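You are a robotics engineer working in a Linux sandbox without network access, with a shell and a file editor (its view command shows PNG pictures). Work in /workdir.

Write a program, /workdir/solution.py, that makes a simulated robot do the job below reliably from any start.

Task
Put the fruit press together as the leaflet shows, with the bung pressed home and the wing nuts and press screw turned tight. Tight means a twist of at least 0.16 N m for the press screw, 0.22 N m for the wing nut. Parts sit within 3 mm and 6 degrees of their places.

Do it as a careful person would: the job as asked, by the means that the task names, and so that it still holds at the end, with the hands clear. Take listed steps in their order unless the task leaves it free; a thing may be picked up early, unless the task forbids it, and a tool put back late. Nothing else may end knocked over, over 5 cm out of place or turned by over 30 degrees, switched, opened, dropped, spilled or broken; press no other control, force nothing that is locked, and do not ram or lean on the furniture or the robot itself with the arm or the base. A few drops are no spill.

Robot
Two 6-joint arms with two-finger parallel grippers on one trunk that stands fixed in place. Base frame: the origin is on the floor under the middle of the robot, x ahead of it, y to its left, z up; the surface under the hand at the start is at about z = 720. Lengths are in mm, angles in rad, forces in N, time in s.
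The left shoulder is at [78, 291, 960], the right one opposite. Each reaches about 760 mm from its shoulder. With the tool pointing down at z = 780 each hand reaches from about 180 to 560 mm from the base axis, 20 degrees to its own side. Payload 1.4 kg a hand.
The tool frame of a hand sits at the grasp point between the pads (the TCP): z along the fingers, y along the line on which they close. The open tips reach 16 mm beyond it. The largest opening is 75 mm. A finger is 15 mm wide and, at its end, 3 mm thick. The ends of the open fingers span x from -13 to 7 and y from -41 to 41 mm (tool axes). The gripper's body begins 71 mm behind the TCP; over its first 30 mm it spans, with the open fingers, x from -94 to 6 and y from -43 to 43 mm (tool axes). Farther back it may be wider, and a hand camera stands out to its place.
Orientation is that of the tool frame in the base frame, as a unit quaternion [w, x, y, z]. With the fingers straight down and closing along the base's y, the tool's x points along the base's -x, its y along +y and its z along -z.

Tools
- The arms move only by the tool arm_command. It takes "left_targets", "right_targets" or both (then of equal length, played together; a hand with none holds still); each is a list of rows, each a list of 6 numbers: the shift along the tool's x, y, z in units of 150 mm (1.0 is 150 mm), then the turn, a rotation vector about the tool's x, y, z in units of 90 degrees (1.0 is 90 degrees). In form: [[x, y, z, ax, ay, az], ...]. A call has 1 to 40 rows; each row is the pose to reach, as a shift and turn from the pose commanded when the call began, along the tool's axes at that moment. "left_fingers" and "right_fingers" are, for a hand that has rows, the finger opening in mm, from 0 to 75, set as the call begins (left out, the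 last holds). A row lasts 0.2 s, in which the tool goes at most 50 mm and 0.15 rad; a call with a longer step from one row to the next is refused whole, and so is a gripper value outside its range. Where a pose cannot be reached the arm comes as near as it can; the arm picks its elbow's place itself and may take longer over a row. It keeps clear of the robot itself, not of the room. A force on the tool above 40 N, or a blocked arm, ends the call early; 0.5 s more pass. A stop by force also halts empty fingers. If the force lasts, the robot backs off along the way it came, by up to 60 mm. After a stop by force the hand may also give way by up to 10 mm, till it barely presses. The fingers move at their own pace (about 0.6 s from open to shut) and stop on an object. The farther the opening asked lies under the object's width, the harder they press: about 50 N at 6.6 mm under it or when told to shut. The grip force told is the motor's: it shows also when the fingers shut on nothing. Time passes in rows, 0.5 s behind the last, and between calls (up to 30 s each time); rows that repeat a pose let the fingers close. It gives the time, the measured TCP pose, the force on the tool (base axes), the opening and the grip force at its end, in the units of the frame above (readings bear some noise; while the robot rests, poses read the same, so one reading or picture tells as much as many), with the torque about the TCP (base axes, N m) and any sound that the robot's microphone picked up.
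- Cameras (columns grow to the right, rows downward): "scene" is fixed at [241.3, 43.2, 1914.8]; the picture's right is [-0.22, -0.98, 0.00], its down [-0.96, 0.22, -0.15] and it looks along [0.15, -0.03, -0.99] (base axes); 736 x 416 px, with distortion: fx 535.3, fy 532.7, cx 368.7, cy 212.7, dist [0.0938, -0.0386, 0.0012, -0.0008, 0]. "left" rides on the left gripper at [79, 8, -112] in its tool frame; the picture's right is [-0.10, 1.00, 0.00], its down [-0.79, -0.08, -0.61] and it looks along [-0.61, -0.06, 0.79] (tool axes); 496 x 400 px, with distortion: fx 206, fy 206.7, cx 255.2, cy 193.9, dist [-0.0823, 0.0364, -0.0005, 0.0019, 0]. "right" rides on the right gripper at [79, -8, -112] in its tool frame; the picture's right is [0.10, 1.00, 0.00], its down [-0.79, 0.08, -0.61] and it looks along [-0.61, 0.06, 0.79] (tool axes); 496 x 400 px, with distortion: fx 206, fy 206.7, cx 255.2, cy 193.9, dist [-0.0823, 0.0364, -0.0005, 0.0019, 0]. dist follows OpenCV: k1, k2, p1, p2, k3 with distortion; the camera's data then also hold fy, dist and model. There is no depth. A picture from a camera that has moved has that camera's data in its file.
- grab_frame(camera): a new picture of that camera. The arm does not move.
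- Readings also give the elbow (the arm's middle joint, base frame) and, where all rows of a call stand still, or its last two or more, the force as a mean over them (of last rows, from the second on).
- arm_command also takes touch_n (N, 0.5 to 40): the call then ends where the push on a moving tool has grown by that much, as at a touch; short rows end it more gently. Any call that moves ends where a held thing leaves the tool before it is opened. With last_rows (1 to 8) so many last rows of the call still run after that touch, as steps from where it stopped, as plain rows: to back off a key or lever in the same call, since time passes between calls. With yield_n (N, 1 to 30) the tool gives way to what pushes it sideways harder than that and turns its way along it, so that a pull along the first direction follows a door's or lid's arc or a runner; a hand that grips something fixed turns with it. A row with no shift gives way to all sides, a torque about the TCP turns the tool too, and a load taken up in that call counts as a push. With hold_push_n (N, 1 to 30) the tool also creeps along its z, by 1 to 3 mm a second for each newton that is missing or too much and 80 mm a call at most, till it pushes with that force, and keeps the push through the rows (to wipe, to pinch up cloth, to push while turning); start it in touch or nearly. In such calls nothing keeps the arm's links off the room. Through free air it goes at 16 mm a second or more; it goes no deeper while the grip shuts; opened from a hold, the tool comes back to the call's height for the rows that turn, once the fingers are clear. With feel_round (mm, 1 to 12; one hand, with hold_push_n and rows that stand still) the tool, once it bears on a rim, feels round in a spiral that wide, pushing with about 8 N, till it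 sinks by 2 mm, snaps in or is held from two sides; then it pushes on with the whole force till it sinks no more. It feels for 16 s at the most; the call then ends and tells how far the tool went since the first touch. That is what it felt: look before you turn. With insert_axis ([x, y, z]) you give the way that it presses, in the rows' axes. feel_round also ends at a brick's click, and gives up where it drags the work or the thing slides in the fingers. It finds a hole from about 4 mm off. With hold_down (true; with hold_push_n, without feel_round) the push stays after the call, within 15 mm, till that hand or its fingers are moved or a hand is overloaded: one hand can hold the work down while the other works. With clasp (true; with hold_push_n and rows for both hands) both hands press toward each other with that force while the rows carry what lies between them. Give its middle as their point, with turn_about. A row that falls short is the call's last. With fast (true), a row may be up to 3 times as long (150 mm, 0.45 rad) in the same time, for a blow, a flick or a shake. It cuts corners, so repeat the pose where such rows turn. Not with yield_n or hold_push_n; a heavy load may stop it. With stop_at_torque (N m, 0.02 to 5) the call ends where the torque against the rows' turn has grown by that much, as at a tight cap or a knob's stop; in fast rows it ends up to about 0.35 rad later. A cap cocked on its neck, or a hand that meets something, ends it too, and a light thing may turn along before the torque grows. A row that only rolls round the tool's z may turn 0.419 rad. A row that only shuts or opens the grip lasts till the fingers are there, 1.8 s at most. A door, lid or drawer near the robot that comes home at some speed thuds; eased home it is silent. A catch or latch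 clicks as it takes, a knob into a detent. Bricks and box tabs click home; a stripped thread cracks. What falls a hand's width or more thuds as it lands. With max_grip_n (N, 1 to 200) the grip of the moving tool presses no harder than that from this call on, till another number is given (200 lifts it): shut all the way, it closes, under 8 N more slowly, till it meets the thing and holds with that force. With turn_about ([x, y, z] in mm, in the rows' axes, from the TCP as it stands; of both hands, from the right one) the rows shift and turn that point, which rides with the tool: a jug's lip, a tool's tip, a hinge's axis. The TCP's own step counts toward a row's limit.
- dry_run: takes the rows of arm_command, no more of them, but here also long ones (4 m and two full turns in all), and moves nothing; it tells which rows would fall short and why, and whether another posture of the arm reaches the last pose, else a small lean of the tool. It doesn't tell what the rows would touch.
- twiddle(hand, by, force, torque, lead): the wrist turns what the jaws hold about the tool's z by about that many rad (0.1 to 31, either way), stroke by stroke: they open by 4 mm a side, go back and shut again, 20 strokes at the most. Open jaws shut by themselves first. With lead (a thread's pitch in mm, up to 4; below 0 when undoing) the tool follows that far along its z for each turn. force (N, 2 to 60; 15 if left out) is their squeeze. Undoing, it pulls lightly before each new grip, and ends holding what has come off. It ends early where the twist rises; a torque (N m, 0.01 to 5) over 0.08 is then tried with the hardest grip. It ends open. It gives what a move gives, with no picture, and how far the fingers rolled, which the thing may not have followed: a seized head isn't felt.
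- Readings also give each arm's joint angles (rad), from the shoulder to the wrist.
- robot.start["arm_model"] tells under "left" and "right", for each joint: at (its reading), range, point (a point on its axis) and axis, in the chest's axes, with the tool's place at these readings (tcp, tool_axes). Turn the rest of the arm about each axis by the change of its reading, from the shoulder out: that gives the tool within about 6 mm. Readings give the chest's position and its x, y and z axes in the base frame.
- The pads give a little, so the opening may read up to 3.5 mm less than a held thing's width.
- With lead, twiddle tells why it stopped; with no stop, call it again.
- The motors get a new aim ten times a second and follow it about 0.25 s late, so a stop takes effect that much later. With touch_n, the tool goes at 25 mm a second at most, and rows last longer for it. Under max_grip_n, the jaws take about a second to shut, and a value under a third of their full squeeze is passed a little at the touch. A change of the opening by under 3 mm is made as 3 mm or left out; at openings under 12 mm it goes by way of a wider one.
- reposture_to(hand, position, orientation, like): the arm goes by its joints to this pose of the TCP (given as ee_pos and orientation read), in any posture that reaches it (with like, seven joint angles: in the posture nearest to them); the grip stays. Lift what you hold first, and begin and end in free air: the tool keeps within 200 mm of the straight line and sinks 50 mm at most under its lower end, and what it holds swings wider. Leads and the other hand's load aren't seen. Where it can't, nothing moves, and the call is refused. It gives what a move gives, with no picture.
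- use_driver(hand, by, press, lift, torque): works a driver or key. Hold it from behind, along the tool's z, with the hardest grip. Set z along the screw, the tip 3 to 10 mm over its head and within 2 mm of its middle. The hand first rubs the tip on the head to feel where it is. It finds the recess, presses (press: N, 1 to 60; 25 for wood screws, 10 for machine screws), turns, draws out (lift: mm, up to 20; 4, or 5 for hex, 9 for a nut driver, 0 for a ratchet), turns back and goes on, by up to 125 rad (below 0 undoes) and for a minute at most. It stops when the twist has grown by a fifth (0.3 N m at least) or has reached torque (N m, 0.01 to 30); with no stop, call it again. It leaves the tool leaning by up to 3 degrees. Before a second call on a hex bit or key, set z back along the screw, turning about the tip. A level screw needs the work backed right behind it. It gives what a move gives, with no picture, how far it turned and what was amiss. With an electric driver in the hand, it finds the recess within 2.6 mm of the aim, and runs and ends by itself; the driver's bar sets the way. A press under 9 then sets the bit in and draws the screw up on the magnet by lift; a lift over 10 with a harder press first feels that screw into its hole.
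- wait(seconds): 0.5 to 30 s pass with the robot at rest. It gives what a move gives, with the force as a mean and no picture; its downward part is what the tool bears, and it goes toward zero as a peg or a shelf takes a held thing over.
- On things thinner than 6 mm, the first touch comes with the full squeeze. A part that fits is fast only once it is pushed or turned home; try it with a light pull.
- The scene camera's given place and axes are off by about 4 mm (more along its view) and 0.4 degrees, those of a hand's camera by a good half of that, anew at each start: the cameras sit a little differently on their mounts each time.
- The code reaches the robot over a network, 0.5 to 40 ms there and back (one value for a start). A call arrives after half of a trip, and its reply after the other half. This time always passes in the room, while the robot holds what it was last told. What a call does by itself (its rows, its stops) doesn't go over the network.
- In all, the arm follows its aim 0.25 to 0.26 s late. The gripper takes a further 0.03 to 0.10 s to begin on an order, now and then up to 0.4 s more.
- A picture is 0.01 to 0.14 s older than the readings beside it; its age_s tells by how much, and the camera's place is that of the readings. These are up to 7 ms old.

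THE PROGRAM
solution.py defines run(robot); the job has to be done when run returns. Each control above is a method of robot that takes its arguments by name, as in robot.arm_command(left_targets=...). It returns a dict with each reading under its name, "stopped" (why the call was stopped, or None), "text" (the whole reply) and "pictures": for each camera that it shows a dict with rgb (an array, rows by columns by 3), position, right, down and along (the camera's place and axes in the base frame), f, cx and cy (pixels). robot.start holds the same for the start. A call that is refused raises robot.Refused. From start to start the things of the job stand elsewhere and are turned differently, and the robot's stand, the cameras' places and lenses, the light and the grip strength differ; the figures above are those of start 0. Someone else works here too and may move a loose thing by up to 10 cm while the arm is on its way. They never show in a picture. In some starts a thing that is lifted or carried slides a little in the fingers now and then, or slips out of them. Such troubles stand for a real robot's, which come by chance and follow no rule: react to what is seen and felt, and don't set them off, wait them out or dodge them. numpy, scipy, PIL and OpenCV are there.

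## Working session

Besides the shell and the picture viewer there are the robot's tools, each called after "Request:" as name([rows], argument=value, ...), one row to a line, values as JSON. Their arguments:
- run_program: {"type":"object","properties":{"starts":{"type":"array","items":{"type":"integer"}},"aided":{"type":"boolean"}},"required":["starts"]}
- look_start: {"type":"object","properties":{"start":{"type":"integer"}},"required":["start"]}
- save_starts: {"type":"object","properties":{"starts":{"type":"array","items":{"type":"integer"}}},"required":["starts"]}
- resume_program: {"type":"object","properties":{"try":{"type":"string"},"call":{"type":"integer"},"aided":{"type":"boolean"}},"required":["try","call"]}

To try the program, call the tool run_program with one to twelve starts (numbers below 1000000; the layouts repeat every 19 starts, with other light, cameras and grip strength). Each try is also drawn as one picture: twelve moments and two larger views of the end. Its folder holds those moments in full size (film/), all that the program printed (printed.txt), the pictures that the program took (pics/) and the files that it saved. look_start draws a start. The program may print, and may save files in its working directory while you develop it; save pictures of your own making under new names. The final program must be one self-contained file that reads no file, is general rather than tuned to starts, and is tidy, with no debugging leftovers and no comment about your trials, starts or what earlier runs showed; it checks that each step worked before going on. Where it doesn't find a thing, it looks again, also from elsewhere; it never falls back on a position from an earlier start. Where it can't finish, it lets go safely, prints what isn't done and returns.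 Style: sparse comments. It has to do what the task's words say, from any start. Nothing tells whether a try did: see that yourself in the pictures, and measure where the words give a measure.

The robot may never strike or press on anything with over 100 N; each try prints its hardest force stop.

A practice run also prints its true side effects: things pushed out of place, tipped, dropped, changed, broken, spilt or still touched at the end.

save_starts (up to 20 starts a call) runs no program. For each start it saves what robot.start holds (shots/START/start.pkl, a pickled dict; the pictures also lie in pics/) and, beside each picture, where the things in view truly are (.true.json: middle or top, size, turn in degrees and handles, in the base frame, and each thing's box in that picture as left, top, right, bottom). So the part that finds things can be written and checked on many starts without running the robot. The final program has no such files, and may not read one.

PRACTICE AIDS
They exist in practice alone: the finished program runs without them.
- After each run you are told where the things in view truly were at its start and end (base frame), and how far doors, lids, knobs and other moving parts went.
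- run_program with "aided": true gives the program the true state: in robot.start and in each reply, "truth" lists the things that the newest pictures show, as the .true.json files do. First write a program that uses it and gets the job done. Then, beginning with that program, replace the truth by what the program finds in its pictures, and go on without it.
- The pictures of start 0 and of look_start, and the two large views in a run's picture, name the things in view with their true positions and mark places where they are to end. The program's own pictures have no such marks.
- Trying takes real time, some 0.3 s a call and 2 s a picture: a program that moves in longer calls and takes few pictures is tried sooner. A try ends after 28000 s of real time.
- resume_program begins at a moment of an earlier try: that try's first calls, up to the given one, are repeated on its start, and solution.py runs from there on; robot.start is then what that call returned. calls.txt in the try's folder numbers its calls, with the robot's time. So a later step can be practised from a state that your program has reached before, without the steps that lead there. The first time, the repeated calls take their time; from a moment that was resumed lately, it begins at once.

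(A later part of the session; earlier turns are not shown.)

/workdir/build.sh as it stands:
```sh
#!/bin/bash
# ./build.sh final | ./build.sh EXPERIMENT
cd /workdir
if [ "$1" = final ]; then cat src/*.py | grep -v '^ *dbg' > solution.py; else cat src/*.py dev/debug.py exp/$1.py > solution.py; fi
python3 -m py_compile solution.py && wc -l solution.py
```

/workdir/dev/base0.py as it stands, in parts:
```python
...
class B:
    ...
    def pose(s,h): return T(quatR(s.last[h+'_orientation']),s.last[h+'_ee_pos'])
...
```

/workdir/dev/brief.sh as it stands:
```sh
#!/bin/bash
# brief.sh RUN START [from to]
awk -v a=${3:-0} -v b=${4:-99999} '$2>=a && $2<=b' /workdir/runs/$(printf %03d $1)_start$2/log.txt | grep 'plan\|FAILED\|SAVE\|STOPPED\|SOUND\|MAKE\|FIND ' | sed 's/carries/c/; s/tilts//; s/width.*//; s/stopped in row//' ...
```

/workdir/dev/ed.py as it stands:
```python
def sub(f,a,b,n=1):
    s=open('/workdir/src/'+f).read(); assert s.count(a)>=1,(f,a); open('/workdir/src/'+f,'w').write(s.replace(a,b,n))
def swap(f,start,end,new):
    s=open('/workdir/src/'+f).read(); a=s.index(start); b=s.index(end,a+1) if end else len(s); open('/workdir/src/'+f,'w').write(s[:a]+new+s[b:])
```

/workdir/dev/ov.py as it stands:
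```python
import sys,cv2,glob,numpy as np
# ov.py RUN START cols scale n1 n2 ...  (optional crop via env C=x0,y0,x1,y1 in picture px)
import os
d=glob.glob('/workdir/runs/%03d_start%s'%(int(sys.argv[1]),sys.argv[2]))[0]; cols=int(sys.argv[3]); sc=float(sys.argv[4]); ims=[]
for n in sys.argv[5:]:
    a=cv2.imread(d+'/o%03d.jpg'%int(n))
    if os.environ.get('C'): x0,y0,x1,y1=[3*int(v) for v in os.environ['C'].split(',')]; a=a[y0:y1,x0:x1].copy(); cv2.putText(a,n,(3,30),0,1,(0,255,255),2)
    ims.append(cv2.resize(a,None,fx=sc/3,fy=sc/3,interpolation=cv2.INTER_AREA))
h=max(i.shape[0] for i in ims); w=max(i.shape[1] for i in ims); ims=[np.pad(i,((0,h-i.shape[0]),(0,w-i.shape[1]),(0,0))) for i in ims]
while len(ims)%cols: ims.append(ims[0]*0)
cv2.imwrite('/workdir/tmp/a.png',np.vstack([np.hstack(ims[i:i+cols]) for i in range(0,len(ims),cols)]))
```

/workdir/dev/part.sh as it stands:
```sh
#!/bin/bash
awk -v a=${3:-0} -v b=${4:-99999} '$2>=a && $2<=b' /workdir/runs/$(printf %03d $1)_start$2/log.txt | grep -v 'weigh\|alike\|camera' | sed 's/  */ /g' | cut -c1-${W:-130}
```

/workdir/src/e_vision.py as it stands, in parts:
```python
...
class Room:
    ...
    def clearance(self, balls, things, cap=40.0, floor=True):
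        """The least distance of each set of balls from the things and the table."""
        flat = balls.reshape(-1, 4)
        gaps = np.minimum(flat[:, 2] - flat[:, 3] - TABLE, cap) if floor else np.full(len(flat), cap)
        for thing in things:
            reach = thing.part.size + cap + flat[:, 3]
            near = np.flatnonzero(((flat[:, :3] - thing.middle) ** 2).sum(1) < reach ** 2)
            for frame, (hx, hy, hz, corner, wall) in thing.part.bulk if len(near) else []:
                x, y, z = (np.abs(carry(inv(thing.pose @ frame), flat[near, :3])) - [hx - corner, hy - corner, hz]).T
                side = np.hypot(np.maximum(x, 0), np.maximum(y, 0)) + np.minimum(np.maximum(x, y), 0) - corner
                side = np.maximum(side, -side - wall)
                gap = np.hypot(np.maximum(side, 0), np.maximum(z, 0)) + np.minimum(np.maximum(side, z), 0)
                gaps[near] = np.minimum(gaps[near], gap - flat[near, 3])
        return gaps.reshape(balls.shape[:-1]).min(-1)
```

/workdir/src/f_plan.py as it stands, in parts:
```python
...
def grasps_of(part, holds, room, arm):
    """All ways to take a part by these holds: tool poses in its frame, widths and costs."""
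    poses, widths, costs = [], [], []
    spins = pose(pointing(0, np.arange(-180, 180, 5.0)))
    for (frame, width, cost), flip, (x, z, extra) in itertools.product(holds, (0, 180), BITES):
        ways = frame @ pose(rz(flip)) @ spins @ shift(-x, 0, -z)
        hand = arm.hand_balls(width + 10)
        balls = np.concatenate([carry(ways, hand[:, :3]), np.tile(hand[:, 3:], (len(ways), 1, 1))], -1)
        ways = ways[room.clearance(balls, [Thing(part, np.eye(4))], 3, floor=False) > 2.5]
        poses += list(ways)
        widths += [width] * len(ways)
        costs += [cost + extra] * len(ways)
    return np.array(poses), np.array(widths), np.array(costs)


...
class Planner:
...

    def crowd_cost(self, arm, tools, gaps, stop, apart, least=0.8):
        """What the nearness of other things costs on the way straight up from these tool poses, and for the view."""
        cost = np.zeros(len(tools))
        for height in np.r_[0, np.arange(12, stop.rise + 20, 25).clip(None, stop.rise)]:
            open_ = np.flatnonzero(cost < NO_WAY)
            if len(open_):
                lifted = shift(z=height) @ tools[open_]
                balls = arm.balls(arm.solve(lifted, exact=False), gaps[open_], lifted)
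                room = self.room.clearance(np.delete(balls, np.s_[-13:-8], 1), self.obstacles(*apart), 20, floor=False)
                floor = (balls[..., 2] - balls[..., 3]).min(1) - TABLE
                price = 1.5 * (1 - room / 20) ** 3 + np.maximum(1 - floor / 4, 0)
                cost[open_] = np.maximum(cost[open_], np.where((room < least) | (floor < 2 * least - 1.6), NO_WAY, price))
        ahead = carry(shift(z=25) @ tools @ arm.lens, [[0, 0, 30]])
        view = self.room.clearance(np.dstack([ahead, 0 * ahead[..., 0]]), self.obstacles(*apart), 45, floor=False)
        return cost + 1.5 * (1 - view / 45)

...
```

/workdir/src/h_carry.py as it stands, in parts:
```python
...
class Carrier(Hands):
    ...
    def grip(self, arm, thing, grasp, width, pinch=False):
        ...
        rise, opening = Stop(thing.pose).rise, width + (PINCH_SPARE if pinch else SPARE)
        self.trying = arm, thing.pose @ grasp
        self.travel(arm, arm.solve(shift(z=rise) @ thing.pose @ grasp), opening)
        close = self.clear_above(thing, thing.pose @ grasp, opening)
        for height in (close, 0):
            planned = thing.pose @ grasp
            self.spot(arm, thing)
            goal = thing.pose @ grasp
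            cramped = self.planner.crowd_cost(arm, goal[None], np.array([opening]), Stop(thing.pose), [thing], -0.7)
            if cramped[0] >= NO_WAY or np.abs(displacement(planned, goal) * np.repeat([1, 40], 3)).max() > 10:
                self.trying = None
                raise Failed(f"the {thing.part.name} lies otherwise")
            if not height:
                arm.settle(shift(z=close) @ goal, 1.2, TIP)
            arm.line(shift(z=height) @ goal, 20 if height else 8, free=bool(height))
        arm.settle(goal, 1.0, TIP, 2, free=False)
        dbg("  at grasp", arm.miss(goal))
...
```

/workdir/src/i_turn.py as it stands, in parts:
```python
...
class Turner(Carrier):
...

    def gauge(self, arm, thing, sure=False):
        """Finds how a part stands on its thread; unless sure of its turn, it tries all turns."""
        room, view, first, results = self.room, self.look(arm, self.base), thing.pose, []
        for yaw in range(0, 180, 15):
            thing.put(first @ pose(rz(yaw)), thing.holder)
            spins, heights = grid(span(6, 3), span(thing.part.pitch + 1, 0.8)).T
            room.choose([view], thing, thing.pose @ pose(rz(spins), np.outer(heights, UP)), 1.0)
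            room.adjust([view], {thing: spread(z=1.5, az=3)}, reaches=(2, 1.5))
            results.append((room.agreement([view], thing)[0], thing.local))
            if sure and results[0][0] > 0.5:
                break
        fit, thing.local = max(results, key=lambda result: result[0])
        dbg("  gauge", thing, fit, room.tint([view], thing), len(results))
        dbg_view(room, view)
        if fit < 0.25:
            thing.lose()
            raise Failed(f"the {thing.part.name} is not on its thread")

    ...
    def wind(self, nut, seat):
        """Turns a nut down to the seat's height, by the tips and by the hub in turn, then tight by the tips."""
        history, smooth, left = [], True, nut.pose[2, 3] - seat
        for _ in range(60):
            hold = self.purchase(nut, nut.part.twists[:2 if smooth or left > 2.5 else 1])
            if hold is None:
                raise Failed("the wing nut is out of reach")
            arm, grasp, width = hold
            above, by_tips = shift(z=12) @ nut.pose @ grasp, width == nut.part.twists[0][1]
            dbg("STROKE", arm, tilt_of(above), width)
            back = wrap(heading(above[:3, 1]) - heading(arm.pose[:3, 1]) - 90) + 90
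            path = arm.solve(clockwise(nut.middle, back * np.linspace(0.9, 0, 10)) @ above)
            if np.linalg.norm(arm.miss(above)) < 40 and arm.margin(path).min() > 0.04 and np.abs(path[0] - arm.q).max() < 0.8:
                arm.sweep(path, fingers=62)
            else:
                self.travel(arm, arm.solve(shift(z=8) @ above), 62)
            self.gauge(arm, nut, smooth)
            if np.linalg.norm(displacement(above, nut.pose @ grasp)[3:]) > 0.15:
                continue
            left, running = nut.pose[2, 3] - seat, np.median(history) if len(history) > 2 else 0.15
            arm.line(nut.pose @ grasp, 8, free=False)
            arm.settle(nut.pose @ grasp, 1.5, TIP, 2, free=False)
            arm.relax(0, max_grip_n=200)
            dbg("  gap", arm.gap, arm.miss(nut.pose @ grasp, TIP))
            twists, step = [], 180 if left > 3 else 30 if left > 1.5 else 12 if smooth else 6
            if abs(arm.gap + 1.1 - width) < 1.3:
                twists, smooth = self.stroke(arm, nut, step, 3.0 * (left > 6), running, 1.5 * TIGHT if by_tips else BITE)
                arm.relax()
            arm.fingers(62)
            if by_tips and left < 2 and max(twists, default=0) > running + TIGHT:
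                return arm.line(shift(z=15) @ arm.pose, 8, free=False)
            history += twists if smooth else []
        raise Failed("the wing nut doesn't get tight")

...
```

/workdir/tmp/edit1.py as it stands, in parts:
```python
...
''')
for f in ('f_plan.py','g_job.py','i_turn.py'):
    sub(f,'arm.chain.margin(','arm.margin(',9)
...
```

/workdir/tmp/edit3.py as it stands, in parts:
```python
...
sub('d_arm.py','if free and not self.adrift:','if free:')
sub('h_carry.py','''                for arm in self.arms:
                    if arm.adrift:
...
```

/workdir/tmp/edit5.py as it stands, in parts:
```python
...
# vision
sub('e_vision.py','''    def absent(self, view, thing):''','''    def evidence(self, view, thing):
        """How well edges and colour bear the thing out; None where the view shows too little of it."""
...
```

View /workdir/tmp/a.png

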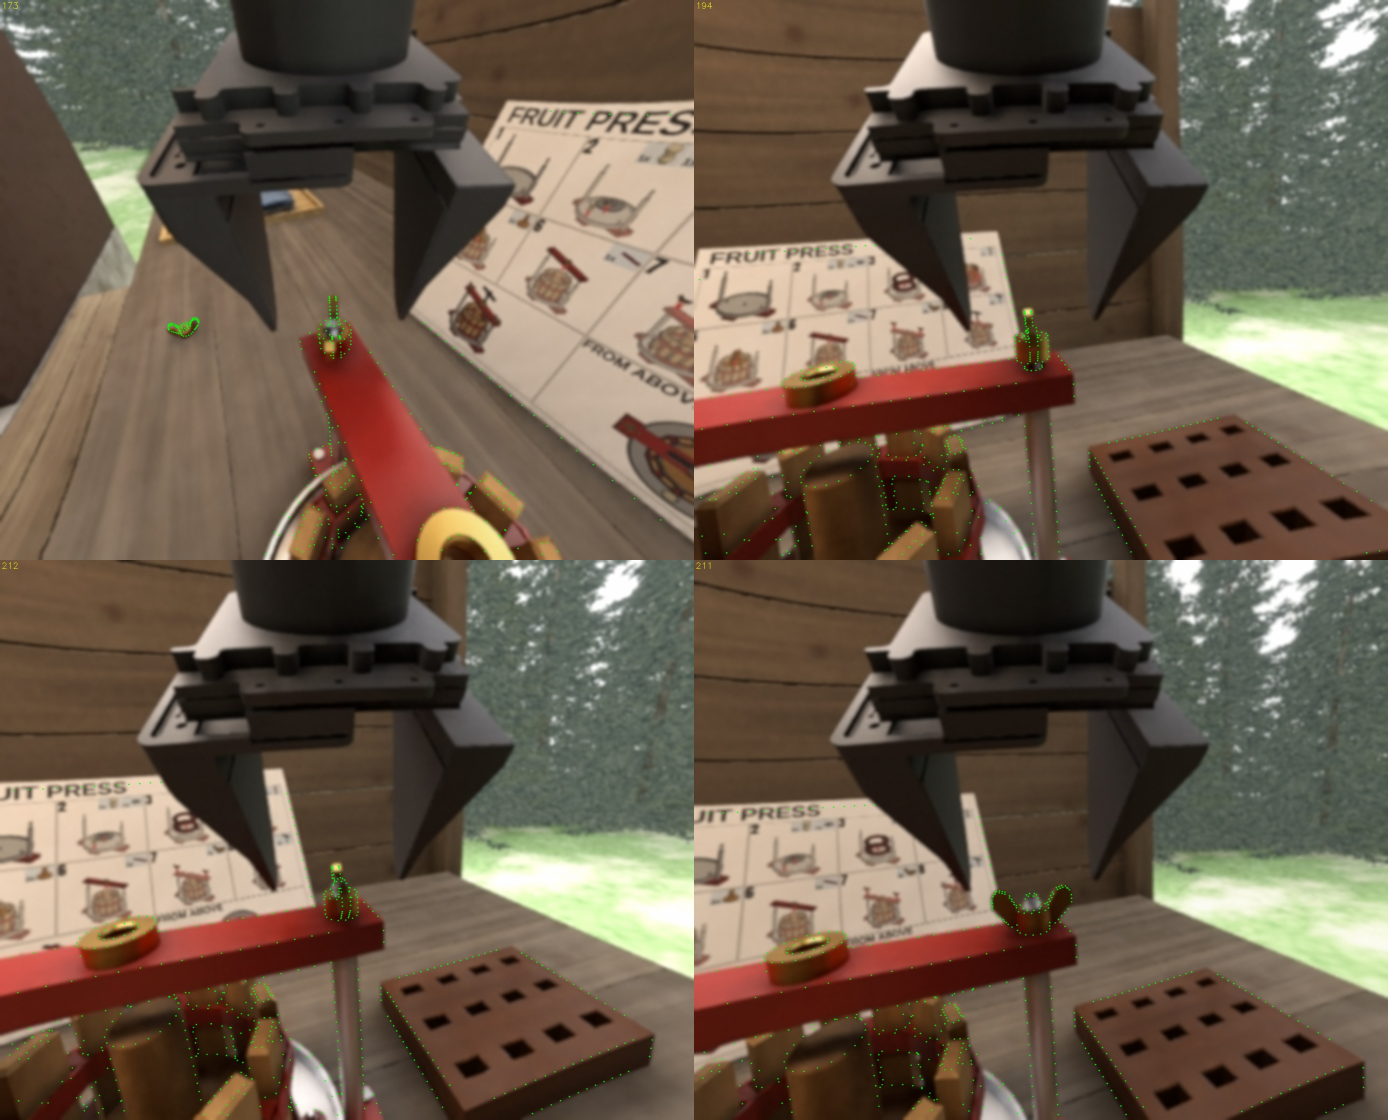

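```bash
cd /workdir; cat > tmp/e.py <<'EOF'
from ed import *
sub('i_turn.py', 'def gauge(self, arm, thing, sure=False):', 'def gauge(self, arm, thing, sure=False, least=0.25):')
sub('i_turn.py', '        if fit < 0.25:\n', '        if fit < least:\n')
sub('i_turn.py', 'history, smooth, left = [], True, nut.pose[2, 3] - seat', 'history, smooth, left, unfelt = [], True, nut.pose[2, 3] - seat, 1')
sub('i_turn.py', 'self.gauge(arm, nut, smooth)', 'self.gauge(arm, nut, smooth, 0.15 + 0.1 * unfelt)')
sub('i_turn.py', '''            if abs(arm.gap + 1.1 - width) < 1.3:
''', '''            unfelt = 0 if abs(arm.gap + 1.1 - width) < 1.3 else unfelt + 1
            if not unfelt:
''')
EOF
PYTHONPATH=dev python3 tmp/e.py; ./build.sh e1
```

```text
2727 solution.py
```

Request:
run_program(starts=[20,21,22,24,25,27])

```text
start 20: the program crashed; ended at 760 s after 468 calls; force stops 0; side effects: none; picture: runs/055_start20/film.png
truly, at the start (base frame, mm): strainer disc middle [347.0, 307.0, 730.0], turned 49.0 degrees; basket cage middle [500.0, 201.0, 756.0], turned -90.0 degrees; stave middle [496.0, -232.0, 773.0], turned 0.0 degrees; stave middle [496.0, -274.0, 773.0], turned 0.0 degrees; stave middle [496.0, -316.0, 773.0], turned 0.0 degrees; stave middle [496.0, -358.0, 773.0], turned 0.0 degrees; stave middle [540.0, -232.0, 773.0], turned 0.0 degrees; stave middle [540.0, -274.0, 773.0], turned 0.0 degrees; stave middle [540.0, -316.0, 773.0], turned 0.0 degrees; stave middle [540.0, -358.0, 773.0], turned 0.0 degrees; stave middle [584.0, -232.0, 773.0], turned 0.0 degrees; stave middle [584.0, -274.0, 773.0], turned 0.0 degrees; stave middle [584.0, -316.0, 773.0], turned 0.0 degrees; stave middle [584.0, -358.0, 773.0], turned 0.0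 degrees; press ram middle [335.0, 113.0, 764.0], turned -90.0 degrees; cross beam middle [409.0, -171.0, 733.0], turned -65.0 degrees
truly, at the end (base frame, mm): strainer disc middle [495.0, -40.0, 756.0], turned 57.0 degrees; basket cage middle [495.0, -40.0, 782.0], turned -90.0 degrees; stave middle [509.0, 14.0, 795.0], turned -105.0 degrees; stave middle [313.0, -16.0, 769.0], turned 1.0 degrees; stave middle [496.0, -316.0, 773.0], turned 0.0 degrees; stave middle [480.0, -95.0, 795.0], turned 75.0 degrees; stave middle [549.0, -55.0, 795.0], turned -15.0 degrees; stave middle [481.0, 14.0, 795.0], turned 105.0 degrees; stave middle [540.0, -316.0, 773.0], turned 0.0 degrees; stave middle [441.0, -26.0, 795.0], turned -15.0 degrees; stave middle [535.0, -1.0, 795.0], turned 45.0 degrees; stave middle [455.0, -80.0, 795.0], turned 45.0 degrees; stave middle [441.0, -54.0, 795.0], turned 15.0 degrees; stave middle [549.0, -26.0, 795.0], turned 15.0 degrees; press ram middle [335.0, 113.0, 764.0], turned -90.0 degrees; cross beam middle [409.0, -171.0, 733.0], turned -65.0 degrees
Traceback (most recent call last):
  File "solution.py", line 2727, in run
    def run(robot): run0(Tap(robot))
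                    ~~~~^^^^^^^^^^^^
  File "solution.py", line 2634, in run
    job.attempt(*step)
    ~~~~~~~~~~~^^^^^^^
  File "solution.py", line 2222, in attempt
    return step(*details)
  File "solution.py", line 2502, in fit_stave
    return self.place(stave, goals, middles, upright_hand)
           ~~~~~~~~~~^^^^^^^^^^^^^^^^^^^^^^^^^^^^^^^^^^^^^
  File "solution.py", line 2172, in place
    arm, stop, goal = self.bring(thing, goals, middles, taste)
                      ~~~~~~~~~~^^^^^^^^^^^^^^^^^^^^^^^^^^^^^^
  File "solution.py", line 2156, in bring
    elif not self.make_way(thing, lambda: self.planner.plan(thing, goals, middles, taste)):
             ~~~~~~~~~~~~~^^^^^^^^^^^^^^^^^^^^^^^^^^^^^^^^^^^^^^^^^^^^^^^^^^^^^^^^^^^^^^^^
  File "solution.py", line 1983, in make_way
    self.place(blockers[0], self.planner.set_downs(blockers[0], [thing.middle, best[-1].where[:3, 3], self.base.middle]))
                            ~~~~~~~~~~~~~~~~~~~~~~^^^^^^^^^^^^^^^^^^^^^^^^^^^^^^^^^^^^^^^^^^^^^^^^^^^^^^^^^^^^^^^^^^^^^^
  File "solution.py", line 1509, in set_downs
    return [Stop(place) for place in self.free_places(thing, thing.resting, 45, keep_off)]
                                     ~~~~~~~~~~~~~~~~^^^^^^^^^^^^^^^^^^^^^^^^^^^^^^^^^^^^
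  File "solution.py", line 1503, in free_places
    rooms -= 3 * np.maximum(170 - np.linalg.norm((points - point)[..., :2], axis=2).min(1), 0)
numpy._core._exceptions._UFuncOutputCastingError: Cannot cast ufunc 'subtract' output from dtype('float64') to dtype('int64') with casting rule 'same_kind'

start 21: the program ran to its end; ended at 1758 s after 1023 calls; force stops 0; side effects: none; picture: runs/055_start21/film.png
truly, at the start (base frame, mm): strainer disc middle [354.0, 330.0, 730.0], turned -166.0 degrees; basket cage middle [514.0, 386.0, 756.0], turned -174.0 degrees; stave middle [496.0, -132.0, 773.0], turned 0.0 degrees; stave middle [496.0, -174.0, 773.0], turned 0.0 degrees; stave middle [496.0, -216.0, 773.0], turned 0.0 degrees; stave middle [496.0, -258.0, 773.0], turned 0.0 degrees; stave middle [540.0, -132.0, 773.0], turned 0.0 degrees; stave middle [540.0, -174.0, 773.0], turned 0.0 degrees; stave middle [540.0, -216.0, 773.0], turned 0.0 degrees; stave middle [540.0, -258.0, 773.0], turned 0.0 degrees; stave middle [584.0, -132.0, 773.0], turned 0.0 degrees; stave middle [584.0, -174.0, 773.0], turned 0.0 degrees; stave middle [584.0, -216.0, 773.0], turned 0.0 degrees; stave middle [584.0, -258.0, 773.0], turned 0.0 degrees; press ram middle [403.0, 134.0, 764.0], turned 87.0 degrees; cross beam middle [283.0, 48.0, 733.0], turned -88.0 degrees
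truly, at the end (base frame, mm): strainer disc middle [494.0, 60.0, 756.0], turned -173.0 degrees; basket cage middle [495.0, 60.0, 782.0], turned -90.0 degrees; stave middle [481.0, 6.0, 795.0], turned -105.0 degrees; stave middle [510.0, 114.0, 795.0], turned -105.0 degrees; stave middle [549.0, 45.0, 795.0], turned -15.0 degrees; stave middle [441.0, 74.0, 795.0], turned -15.0 degrees; stave middle [481.0, 114.0, 795.0], turned -75.0 degrees; stave middle [509.0, 5.0, 795.0], turned -75.0 degrees; stave middle [535.0, 21.0, 795.0], turned -45.0 degrees; stave middle [456.0, 100.0, 795.0], turned -45.0 degrees; stave middle [535.0, 99.0, 795.0], turned 45.0 degrees; stave middle [455.0, 20.0, 795.0], turned 45.0 degrees; stave middle [549.0, 74.0, 795.0], turned 15.0 degrees; stave middle [441.0, 45.0, 795.0], turned 15.0 degrees; press ram middle [496.0, 60.0, 810.0], turned 90.0 degrees; cross beam middle [494.0, 60.0, 887.0], turned -90.0 degrees
The press is put together.

start 22: the program ran to its end; ended at 1906 s after 1102 calls; force stops 0; side effects: none; picture: runs/055_start22/film.png
truly, at the start (base frame, mm): strainer disc middle [330.0, 464.0, 730.0], turned 4.0 degrees; basket cage middle [523.0, 386.0, 756.0], turned -17.0 degrees; stave middle [496.0, -82.0, 773.0], turned 0.0 degrees; stave middle [496.0, -124.0, 773.0], turned 0.0 degrees; stave middle [496.0, -166.0, 773.0], turned 0.0 degrees; stave middle [496.0, -208.0, 773.0], turned 0.0 degrees; stave middle [540.0, -82.0, 773.0], turned 0.0 degrees; stave middle [540.0, -124.0, 773.0], turned 0.0 degrees; stave middle [540.0, -166.0, 773.0], turned 0.0 degrees; stave middle [540.0, -208.0, 773.0], turned 0.0 degrees; stave middle [584.0, -82.0, 773.0], turned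 0.0 degrees; stave middle [584.0, -124.0, 773.0], turned 0.0 degrees; stave middle [584.0, -166.0, 773.0], turned 0.0 degrees; stave middle [584.0, -208.0, 773.0], turned 0.0 degrees; press ram middle [356.0, 288.0, 764.0], turned -97.0 degrees; cross beam middle [311.0, 62.0, 733.0], turned 83.0 degrees
truly, at the end (base frame, mm): basket cage middle [495.0, 110.0, 782.0], turned -90.0 degrees; stave middle [535.0, 150.0, 795.0], turned 45.0 degrees; stave middle [480.0, 56.0, 795.0], turned -105.0 degrees; stave middle [549.0, 95.0, 795.0], turned -15.0 degrees; stave middle [441.0, 125.0, 795.0], turned -15.0 degrees; stave middle [549.0, 124.0, 795.0], turned 15.0 degrees; stave middle [509.0, 164.0, 795.0], turned 75.0 degrees; stave middle [480.0, 164.0, 795.0], turned -75.0 degrees; stave middle [510.0, 56.0, 795.0], turned -75.0 degrees; stave middle [455.0, 70.0, 795.0], turned 45.0 degrees; stave middle [441.0, 96.0, 795.0], turned 15.0 degrees; stave middle [534.0, 70.0, 795.0], turned -45.0 degrees; stave middle [456.0, 149.0, 795.0], turned -45.0 degrees; press ram middle [495.0, 110.0, 810.0], turned -95.0 degrees; cross beam middle [495.0, 109.0, 887.0], turned 90.0 degrees; wing nut middle [495.0, 10.0, 900.0], turned 176.0 degrees
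The press is put together.

start 24: the program ran to its end; ended at 1986 s after 1201 calls; force stops 0; side effects: none; picture: runs/055_start24/film.png
truly, at the start (base frame, mm): strainer disc middle [430.0, 418.0, 730.0], turned -109.0 degrees; basket cage middle [547.0, 212.0, 756.0], turned -69.0 degrees; stave middle [496.0, -182.0, 773.0], turned 0.0 degrees; stave middle [496.0, -224.0, 773.0], turned 0.0 degrees; stave middle [496.0, -266.0, 773.0], turned 0.0 degrees; stave middle [496.0, -308.0, 773.0], turned 0.0 degrees; stave middle [540.0, -182.0, 773.0], turned 0.0 degrees; stave middle [540.0, -224.0, 773.0], turned 0.0 degrees; stave middle [540.0, -266.0, 773.0], turned 0.0 degrees; stave middle [540.0, -308.0, 773.0], turned 0.0 degrees; stave middle [584.0, -182.0, 773.0], turned 0.0 degrees; stave middle [584.0, -224.0, 773.0], turned 0.0 degrees; stave middle [584.0, -266.0, 773.0], turned 0.0 degrees; stave middle [584.0, -308.0, 773.0], turned 0.0 degrees; press ram middle [373.0, 242.0, 764.0], turned 11.0 degrees; cross beam middle [382.0, 51.0, 733.0], turned -112.0 degrees
truly, at the end (base frame, mm): strainer disc middle [494.0, 10.0, 756.0], turned -113.0 degrees; basket cage middle [495.0, 10.0, 782.0], turned -90.0 degrees; stave middle [480.0, -45.0, 795.0], turned -105.0 degrees; stave middle [509.0, 64.0, 795.0], turned -105.0 degrees; stave middle [441.0, 24.0, 795.0], turned -15.0 degrees; stave middle [480.0, 64.0, 795.0], turned 105.0 degrees; stave middle [549.0, -5.0, 795.0], turned -15.0 degrees; stave middle [509.0, -44.0, 795.0], turned -75.0 degrees; stave middle [535.0, -30.0, 795.0], turned -46.0 degrees; stave middle [456.0, 49.0, 795.0], turned -45.0 degrees; stave middle [535.0, 49.0, 795.0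], turned 45.0 degrees; stave middle [455.0, -30.0, 795.0], turned 45.0 degrees; stave middle [549.0, 24.0, 795.0], turned 15.0 degrees; stave middle [441.0, -5.0, 795.0], turned 16.0 degrees; press ram middle [496.0, 8.0, 810.0], turned 18.0 degrees; cross beam middle [496.0, 9.0, 887.0], turned -90.0 degrees
The press is put together.

start 25: the program crashed; ended at 874 s after 466 calls; force stops 0; side effects: none; picture: runs/055_start25/film.png
truly, at the start (base frame, mm): strainer disc middle [378.0, 423.0, 730.0], turned 137.0 degrees; basket cage middle [536.0, 230.0, 756.0], turned 7.0 degrees; stave middle [496.0, -182.0, 773.0], turned 0.0 degrees; stave middle [496.0, -224.0, 773.0], turned 0.0 degrees; stave middle [496.0, -266.0, 773.0], turned 0.0 degrees; stave middle [496.0, -308.0, 773.0], turned 0.0 degrees; stave middle [540.0, -182.0, 773.0], turned 0.0 degrees; stave middle [540.0, -224.0, 773.0], turned 0.0 degrees; stave middle [540.0, -266.0, 773.0], turned 0.0 degrees; stave middle [540.0, -308.0, 773.0], turned 0.0 degrees; stave middle [584.0, -182.0, 773.0], turned 0.0 degrees; stave middle [584.0, -224.0, 773.0], turned 0.0 degrees; stave middle [584.0, -266.0, 773.0], turned 0.0 degrees; stave middle [584.0, -308.0, 773.0], turned 0.0 degrees; press ram middle [372.0, 222.0, 764.0], turned -110.0 degrees; cross beam middle [322.0, -2.0, 733.0], turned -76.0 degrees
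truly, at the end (base frame, mm): strainer disc middle [495.0, 10.0, 756.0], turned 142.0 degrees; basket cage middle [495.0, 10.0, 782.0], turned 90.0 degrees; stave middle [480.0, -44.0, 795.0], turned -106.0 degrees; stave middle [510.0, 64.0, 795.0], turned -105.0 degrees; stave middle [399.0, -239.0, 769.0], turned 1.0 degrees; stave middle [496.0, -308.0, 773.0], turned 0.0 degrees; stave middle [549.0, -5.0, 795.0], turned -16.0 degrees; stave middle [540.0, -224.0, 773.0], turned 0.0 degrees; stave middle [540.0, -266.0, 773.0], turned 0.0 degrees; stave middle [540.0, -308.0, 773.0], turned 0.0 degrees; stave middle [535.0, 49.0, 795.0], turned 45.0 degrees; stave middle [455.0, -30.0, 795.0], turned 45.0 degrees; stave middle [549.0, 24.0, 795.0], turned 15.0 degrees; stave middle [441.0, -5.0, 795.0], turned 15.0 degrees; press ram middle [372.0, 222.0, 764.0], turned -110.0 degrees; cross beam middle [322.0, -2.0, 733.0], turned -76.0 degrees
Traceback (most recent call last):
  File "solution.py", line 2727, in run
    def run(robot): run0(Tap(robot))
                    ~~~~^^^^^^^^^^^^
  File "solution.py", line 2634, in run
    job.attempt(*step)
    ~~~~~~~~~~~^^^^^^^
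  File "solution.py", line 2222, in attempt
    return step(*details)
  File "solution.py", line 2502, in fit_stave
    return self.place(stave, goals, middles, upright_hand)
           ~~~~~~~~~~^^^^^^^^^^^^^^^^^^^^^^^^^^^^^^^^^^^^^
  File "solution.py", line 2172, in place
    arm, stop, goal = self.bring(thing, goals, middles, taste)
                      ~~~~~~~~~~^^^^^^^^^^^^^^^^^^^^^^^^^^^^^^
  File "solution.py", line 2156, in bring
    elif not self.make_way(thing, lambda: self.planner.plan(thing, goals, middles, taste)):
             ~~~~~~~~~~~~~^^^^^^^^^^^^^^^^^^^^^^^^^^^^^^^^^^^^^^^^^^^^^^^^^^^^^^^^^^^^^^^^
  File "solution.py", line 1983, in make_way
    self.place(blockers[0], self.planner.set_downs(blockers[0], [thing.middle, best[-1].where[:3, 3], self.base.middle]))
                            ~~~~~~~~~~~~~~~~~~~~~~^^^^^^^^^^^^^^^^^^^^^^^^^^^^^^^^^^^^^^^^^^^^^^^^^^^^^^^^^^^^^^^^^^^^^^
  File "solution.py", line 1509, in set_downs
    return [Stop(place) for place in self.free_places(thing, thing.resting, 45, keep_off)]
                                     ~~~~~~~~~~~~~~~~^^^^^^^^^^^^^^^^^^^^^^^^^^^^^^^^^^^^
  File "solution.py", line 1503, in free_places
    rooms -= 3 * np.maximum(170 - np.linalg.norm((points - point)[..., :2], axis=2).min(1), 0)
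numpy._core._exceptions._UFuncOutputCastingError: Cannot cast ufunc 'subtract' output from dtype('float64') to dtype('int64') with casting rule 'same_kind'

start 27: the program ran to its end; ended at 2091 s after 1193 calls; force stops 0; side effects: none; picture: runs/055_start27/film.png
truly, at the start (base frame, mm): strainer disc middle [352.0, 483.0, 730.0], turned 44.0 degrees; basket cage middle [506.0, 410.0, 756.0], turned -90.0 degrees; stave middle [496.0, -82.0, 773.0], turned 0.0 degrees; stave middle [496.0, -124.0, 773.0], turned 0.0 degrees; stave middle [496.0, -166.0, 773.0], turned 0.0 degrees; stave middle [496.0, -208.0, 773.0], turned 0.0 degrees; stave middle [540.0, -82.0, 773.0], turned 0.0 degrees; stave middle [540.0, -124.0, 773.0], turned 0.0 degrees; stave middle [540.0, -166.0, 773.0], turned 0.0 degrees; stave middle [540.0, -208.0, 773.0], turned 0.0 degrees; stave middle [584.0, -82.0, 773.0], turned 0.0 degrees; stave middle [584.0, -124.0, 773.0], turned 0.0 degrees; stave middle [584.0, -166.0, 773.0], turned 0.0 degrees; stave middle [584.0, -208.0, 773.0], turned 0.0 degrees; press ram middle [350.0, 304.0, 764.0], turned 17.0 degrees; cross beam middle [337.0, 115.0, 733.0], turned -87.0 degrees
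truly, at the end (base frame, mm): basket cage middle [495.0, 110.0, 782.0], turned -90.0 degrees; stave middle [534.0, 150.0, 795.0], turned 45.0 degrees; stave middle [481.0, 56.0, 795.0], turned -105.0 degrees; stave middle [549.0, 96.0, 795.0], turned -15.0 degrees; stave middle [441.0, 124.0, 795.0], turned -15.0 degrees; stave middle [549.0, 125.0, 795.0], turned 15.0 degrees; stave middle [509.0, 164.0, 795.0], turned 75.0 degrees; stave middle [480.0, 164.0, 795.0], turned 105.0 degrees; stave middle [510.0, 56.0, 795.0], turned -75.0 degrees; stave middle [455.0, 70.0, 795.0], turned 45.0 degrees; stave middle [441.0, 96.0, 795.0], turned 15.0 degrees; stave middle [534.0, 70.0, 795.0], turned -46.0 degrees; stave middle [456.0, 150.0, 795.0], turned -45.0 degrees; press ram middle [495.0, 110.0, 810.0], turned 18.0 degrees; cross beam middle [496.0, 110.0, 887.0], turned -90.0 degrees; wing nut middle [495.0, 210.0, 900.0], turned 2.0 degrees
The press is put together.
```

```bash
cd /workdir; cat > tmp/e.py <<'EOF'
from ed import *
sub('e_vision.py', 'else np.full(len(flat), cap)', 'else np.full(len(flat), cap, float)')
sub('f_plan.py', '3, floor=False) > 2.5]', '4, floor=False) > 2.9]')
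sub('f_plan.py', 'apart, least=0.8):', 'apart, least=1.0):')
sub('f_plan.py', '(floor < 2 * least - 1.6)', '(floor < 1.5 * (least - 1))')
sub('h_carry.py', '[thing], -0.7)', '[thing], -1.0)')
EOF
PYTHONPATH=dev python3 tmp/e.py; grep -n 'clearance(' src/*.py | cut -c1-190; cd dev; ./brief.sh 55 20 600 800; echo; ./brief.sh 55 25 560 900
```

```text
src/e_vision.py:449:        return self.clearance(np.c_[points, np.zeros(len(points))], things, floor=False)
src/e_vision.py:451:    def clearance(self, balls, things, cap=40.0, floor=True):
src/f_plan.py:28:        ways = ways[room.clearance(balls, [Thing(part, np.eye(4))], 4, floor=False) > 2.9]
src/f_plan.py:82:    def clearance(self, arm, q, gap):
src/f_plan.py:92:        return np.minimum(self.room.clearance(balls, self.obstacles(arm.cargo), 30.0), above)
src/f_plan.py:98:        rooms = self.clearance(arm, np.array([start, goal]), gap)
src/f_plan.py:106:                if (self.clearance(arm, path, gap) < need).any():
src/f_plan.py:192:            rooms = self.room.clearance(np.dstack([points, 0 * points[..., 0]]), self.obstacles(thing), 95, floor=False)
src/f_plan.py:221:                room = self.room.clearance(np.delete(balls, np.s_[-13:-8], 1), self.obstacles(*apart), 20, floor=False)
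src/f_plan.py:226:        view = self.room.clearance(np.dstack([ahead, 0 * ahead[..., 0]]), self.obstacles(*apart), 45, floor=False)
src/g_job.py:180:            if price < 11 and self.planner.clearance(arm, q, arm.gap) > 20:
src/g_job.py:255:        cells = cells[room.clearance(np.c_[cells, 0 * cells[:, 0]][:, None], room.known(), floor=False) > 6]
src/h_carry.py:232:            room = self.room.clearance(hand + lifts + np.r_[distance * back, 0], [thing], floor=False).min()
src/i_turn.py:85:            free[free] = self.room.clearance(balls, self.planner.obstacles(thing), 5) > 3
381/79 622 SAVE 9 staves
381/79 622 plan stave 3.97 c 1 right  (hd -0 tilt 40) (hd -15 tilt 40) 
405/84 662 SAVE 10 staves
405/84 662 plan stave 5.45 c 1 right  (hd -0 tilt 50) (hd 105 tilt 50) 
431/89 704 SAVE 11 staves
431/89 704 plan stave 5.57 c 1 right  (hd 90 tilt 15) (hd 15 tilt 15) 
458/95 742 FAILED the stave went astray
459/95 744 plan stave 2.00 c 1 right  (hd 15 tilt 15) (hd 90 tilt 16) 
468/97 760 FIND stave[314.6 -71.1 725.0 yaw 97.6 slant 90.0]
468/97 760 plan stave 9.13 c 2 right  (hd 98 tilt -15) (hd -0 tilt 75) 
468/97 760 plan stave 9.13 c 2 right  (hd 98 tilt -15) (hd -0 tilt 75) 
468/97 760 plan stave 9.13 c 2 right  (hd 98 tilt -15) (hd -0 tilt 75) 
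468/97 760 plan stave 9.13 c 2 right  (hd 98 tilt -15) (hd -0 tilt 75) 
468/97 760 MAKE WAY press ram[333.8 113.7 719.9 yaw 1.8 slant 0.0]

323/69 585 FAILED the stave doesn't go in
324/69 587 plan stave 3.41 c 1 right  (hd 74 tilt 28) (hd 74 tilt 29) 
340/71 629 FAILED the stave doesn't go in
341/71 630 plan stave 4.21 c 1 right  (hd 74 tilt 28) (hd 74 tilt 28) 
358/73 674 FAILED the stave doesn't go in
359/73 675 plan stave 4.91 c 1 right  (hd 73 tilt 29) (hd 73 tilt 29) 
375/75 718 FAILED the stave doesn't go in
376/75 719 plan stave 2.00 c 1 right  (hd 73 tilt 29) (hd 91 tilt 25) 
385/77 735 FIND stave[?]
386/78 735 FIND stave[?]
387/79 735 FIND stave[?]
389/80 738 FIND stave[?]
391/81 741 FIND stave[?]
393/82 744 FIND stave[?]
395/83 747 FIND stave[?]
399/85 754 FIND stave[?]
403/87 759 FIND stave[390.6 -248.9 725.0 yaw 90.3 slant 90.0]
403/87 759 plan stave 7.99 c 1 right  (hd 90 tilt -10) (hd -15 tilt 80) 
403/87 759 plan stave 7.99 c 1 right  (hd 90 tilt -10) (hd -15 tilt 80) 
415/89 775 FAILED the stave was missed
416/89 778 plan stave 8.33 c 1 right  (hd 92 tilt -5) (hd -15 tilt 85) 
416/89 778 plan stave 8.33 c 1 right  (hd 92 tilt -5) (hd -15 tilt 85) 
420/91 785 FAILED the stave is not where it was
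422/92 788 FIND stave[?]
423/93 788 FIND stave[?]
424/94 788 FIND stave[?]
426/95 792 FIND stave[?]
428/96 794 FIND stave[?]
432/98 801 FIND stave[?]
434/99 803 FIND stave[?]
438/101 809 FIND stave[?]
444/103 821 FIND stave[?]
447/104 828 FIND stave[?]
449/105 833 FIND stave[?]
451/106 837 FIND stave[?]
454/107 845 FIND stave[?]
458/109 852 FIND stave[?]
460/110 856 FIND stave[?]
466/112 874 FIND stave[379.1 -263.4 725.0 yaw 48.5 slant 90.0]
466/112 874 plan stave 8.64 c 1 right  (hd 48 tilt -0) (hd -15 tilt 90) 
466/112 874 plan stave 9.99 c 1 right  (hd 48 tilt -0) (hd -15 tilt 90) 
466/112 874 plan stave 9.99 c 1 right  (hd 48 tilt -0) (hd -15 tilt 90) 
466/112 874 plan stave 9.99 c 1 right  (hd 48 tilt -0) (hd -15 tilt 90) 
466/112 874 MAKE WAY wing nut[412.7 -171.1 729.1 yaw 4.9 slant 90.0]
```

```bash
cd /workdir; for s in 20 21 22 24 25 27; do echo == $s; grep 'FAILED\|STOPPED\|MAKE\|RAKE\|ram at' runs/055_start$s/log.txt | cut -c1-110; done
```

```text
== 20
128/26 237 STOPPED stopped in row 8 (left hand): the held thing left the tool; the commanded pose is now the m
132/26 240 FAILED the arm was stopped
145/30 260 STOPPED stopped in row 9 (left hand): the held thing left the tool; the commanded pose is now the m
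149/30 263 FAILED the arm was stopped
458/95 742 FAILED the stave went astray
468/97 760 MAKE WAY press ram[333.8 113.7 719.9 yaw 1.8 slant 0.0]
== 21
71/19 150 FAILED the bung is not where it was
113/26 225 FAILED the strainer disc is not where it was
520/111 889   ram at [ 0.88  0.4  -0.02] 0.84 61 cage [-0.15 -0.26  0.03] left (hd -140 tilt -5)
== 22
532/105 921   ram at [ 0.15  0.62 -0.04] 0.81 63 cage [0.1  0.06 0.01] left (hd -120 tilt -5)
== 24
518/112 865   ram at [-1.27  1.92 -0.02] 0.77 59 cage [ 0.1  -0.32  0.03] left (hd -40 tilt 25)
535/115 888   ram at [ 1.9  -1.1  -0.01] 0.70 66 cage [-0.1  -0.17  0.03] left (hd -40 tilt 24)
554/118 912   ram at [ 0.83 -1.04  0.01] 0.73 64 cage [ 0.03 -0.34  0.03] left (hd -40 tilt 25)
936/178 1555 FAILED the wing nut is not seated
== 25
323/69 585 FAILED the stave doesn't go in
340/71 629 FAILED the stave doesn't go in
358/73 674 FAILED the stave doesn't go in
375/75 718 FAILED the stave doesn't go in
415/89 775 FAILED the stave was missed
420/91 785 FAILED the stave is not where it was
466/112 874 MAKE WAY wing nut[412.7 -171.1 729.1 yaw 4.9 slant 90.0]
== 27
559/117 991   ram at [-1.6   1.42 -0.05] 0.77 60 cage [ 0.09 -0.26  0.02] left (hd -120 tilt -5)
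577/120 1017   ram at [-0.2  -0.29 -0.02] 0.85 60 cage [ 0.06 -0.14  0.01] left (hd -120 tilt -5)
590/122 1048 STOPPED stopped in row 4 (right hand): the held thing left the tool; the commanded pose is now th
594/122 1052 FAILED the arm was stopped
1120/197 1967 STOPPED stopped in row 9 (left hand): the held thing left the tool; the commanded pose is now th
1124/197 1971 FAILED the arm was stopped
```

```bash
cd /workdir/dev; W=150 ./part.sh 55 20 704 761 | grep -v 'plan' | head -60; python3 ov.py 55 20 3 1.0 92 93 94 95 96 97
```

```text
431/89 704 SAVE 11 staves
431/89 704 SLOT -75.17
433/90 710 spot stave[494.0 -273.4 724.6 yaw 0.0 slant 0.1] 0.49 38 0.78
435/91 712 spot stave[493.8 -273.7 724.6 yaw -0.2 slant 0.4] 0.54 35 0.81
437/91 715 at grasp [-0.01 -0.74 -1.75]
438/91 716 gap 9.20 10 [-0.11 -1.45 -2.15]
441/92 724 in hand [ 0.5 -0.12 0.67 -0.17 -2.32 -0.18] 0.60 0.62 29
443/93 726 in hand [ 0.55 0.41 0.33 0.4 -2.76 -0.16] 0.51 0.53 29
443/93 726 off [-4.63 -1.07 0.43]
448/94 730 in hand [-0.14 0.07 -0.19 0.05 0.23 -0.21] 0.53 0.59 30
449/94 732 off [-17.53 -8.55 -3.1 ]
454/95 737 in hand [ 0.89 0.26 0.56 0.03 -0.52 0.1 ] 0.59 0.52 29
454/95 737 off [-6.55 -2.45 4.01]
458/95 742 settled [-33.06 -15.09 8.41]
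458/95 742 FAILED the stave went astray
466/96 757 try stave[308.5 33.6 730.0 yaw 3.4 slant 90.0] 0.35
466/96 757 try stave[308.5 33.6 730.0 yaw 3.4 slant 90.0] 0.34
466/96 757 try stave[306.4 72.3 730.0 yaw 3.2 slant 90.0] 0.37
466/96 757 try stave[305.7 74.5 730.0 yaw 3.9 slant 90.0] 0.32
466/96 757 try stave[308.7 -58.6 725.0 yaw 93.2 slant 90.0] 0.35
466/96 757 try stave[308.6 -58.6 725.0 yaw 93.1 slant 90.0] 0.35
466/96 757 try stave[307.6 -36.3 725.0 yaw 93.4 slant 90.0] 0.34
466/96 757 FIND? stave[306.4 72.3 730.0 yaw 3.2 slant 90.0]
468/97 760 try stave[305.3 72.7 730.0 yaw 4.5 slant 90.0] 0.15
468/97 760 try stave[306.6 22.0 730.0 yaw 9.9 slant 90.0] 0.30
468/97 760 try stave[314.6 -71.1 725.0 yaw 97.6 slant 90.0] 0.34
468/97 760 try stave[309.9 -32.7 725.0 yaw 98.8 slant 90.0] 0.24
468/97 760 FIND stave[314.6 -71.1 725.0 yaw 97.6 slant 90.0]
468/97 760 MAKE WAY press ram[333.8 113.7 719.9 yaw 1.8 slant 0.0][ WARN:0@0.052] global loadsave.cpp:275 findDecoder imread_('/workdir/runs/055_start20/o096.jpg'): can't open/read file: check file path/integrity
Traceback (most recent call last):
  File "/workdir/dev/ov.py", line 8, in <module>
    ims.append(cv2.resize(a,None,fx=sc/3,fy=sc/3,interpolation=cv2.INTER_AREA))
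               ~~~~~~~~~~^^^^^^^^^^^^^^^^^^^^^^^^^^^^^^^^^^^^^^^^^^^^^^^^^^^^^
cv2.error: OpenCV(4.12.0) /io/opencv/modules/imgproc/src/resize.cpp:4208: error: (-215:Assertion failed) !ssize.empty() in function 'resize'
```

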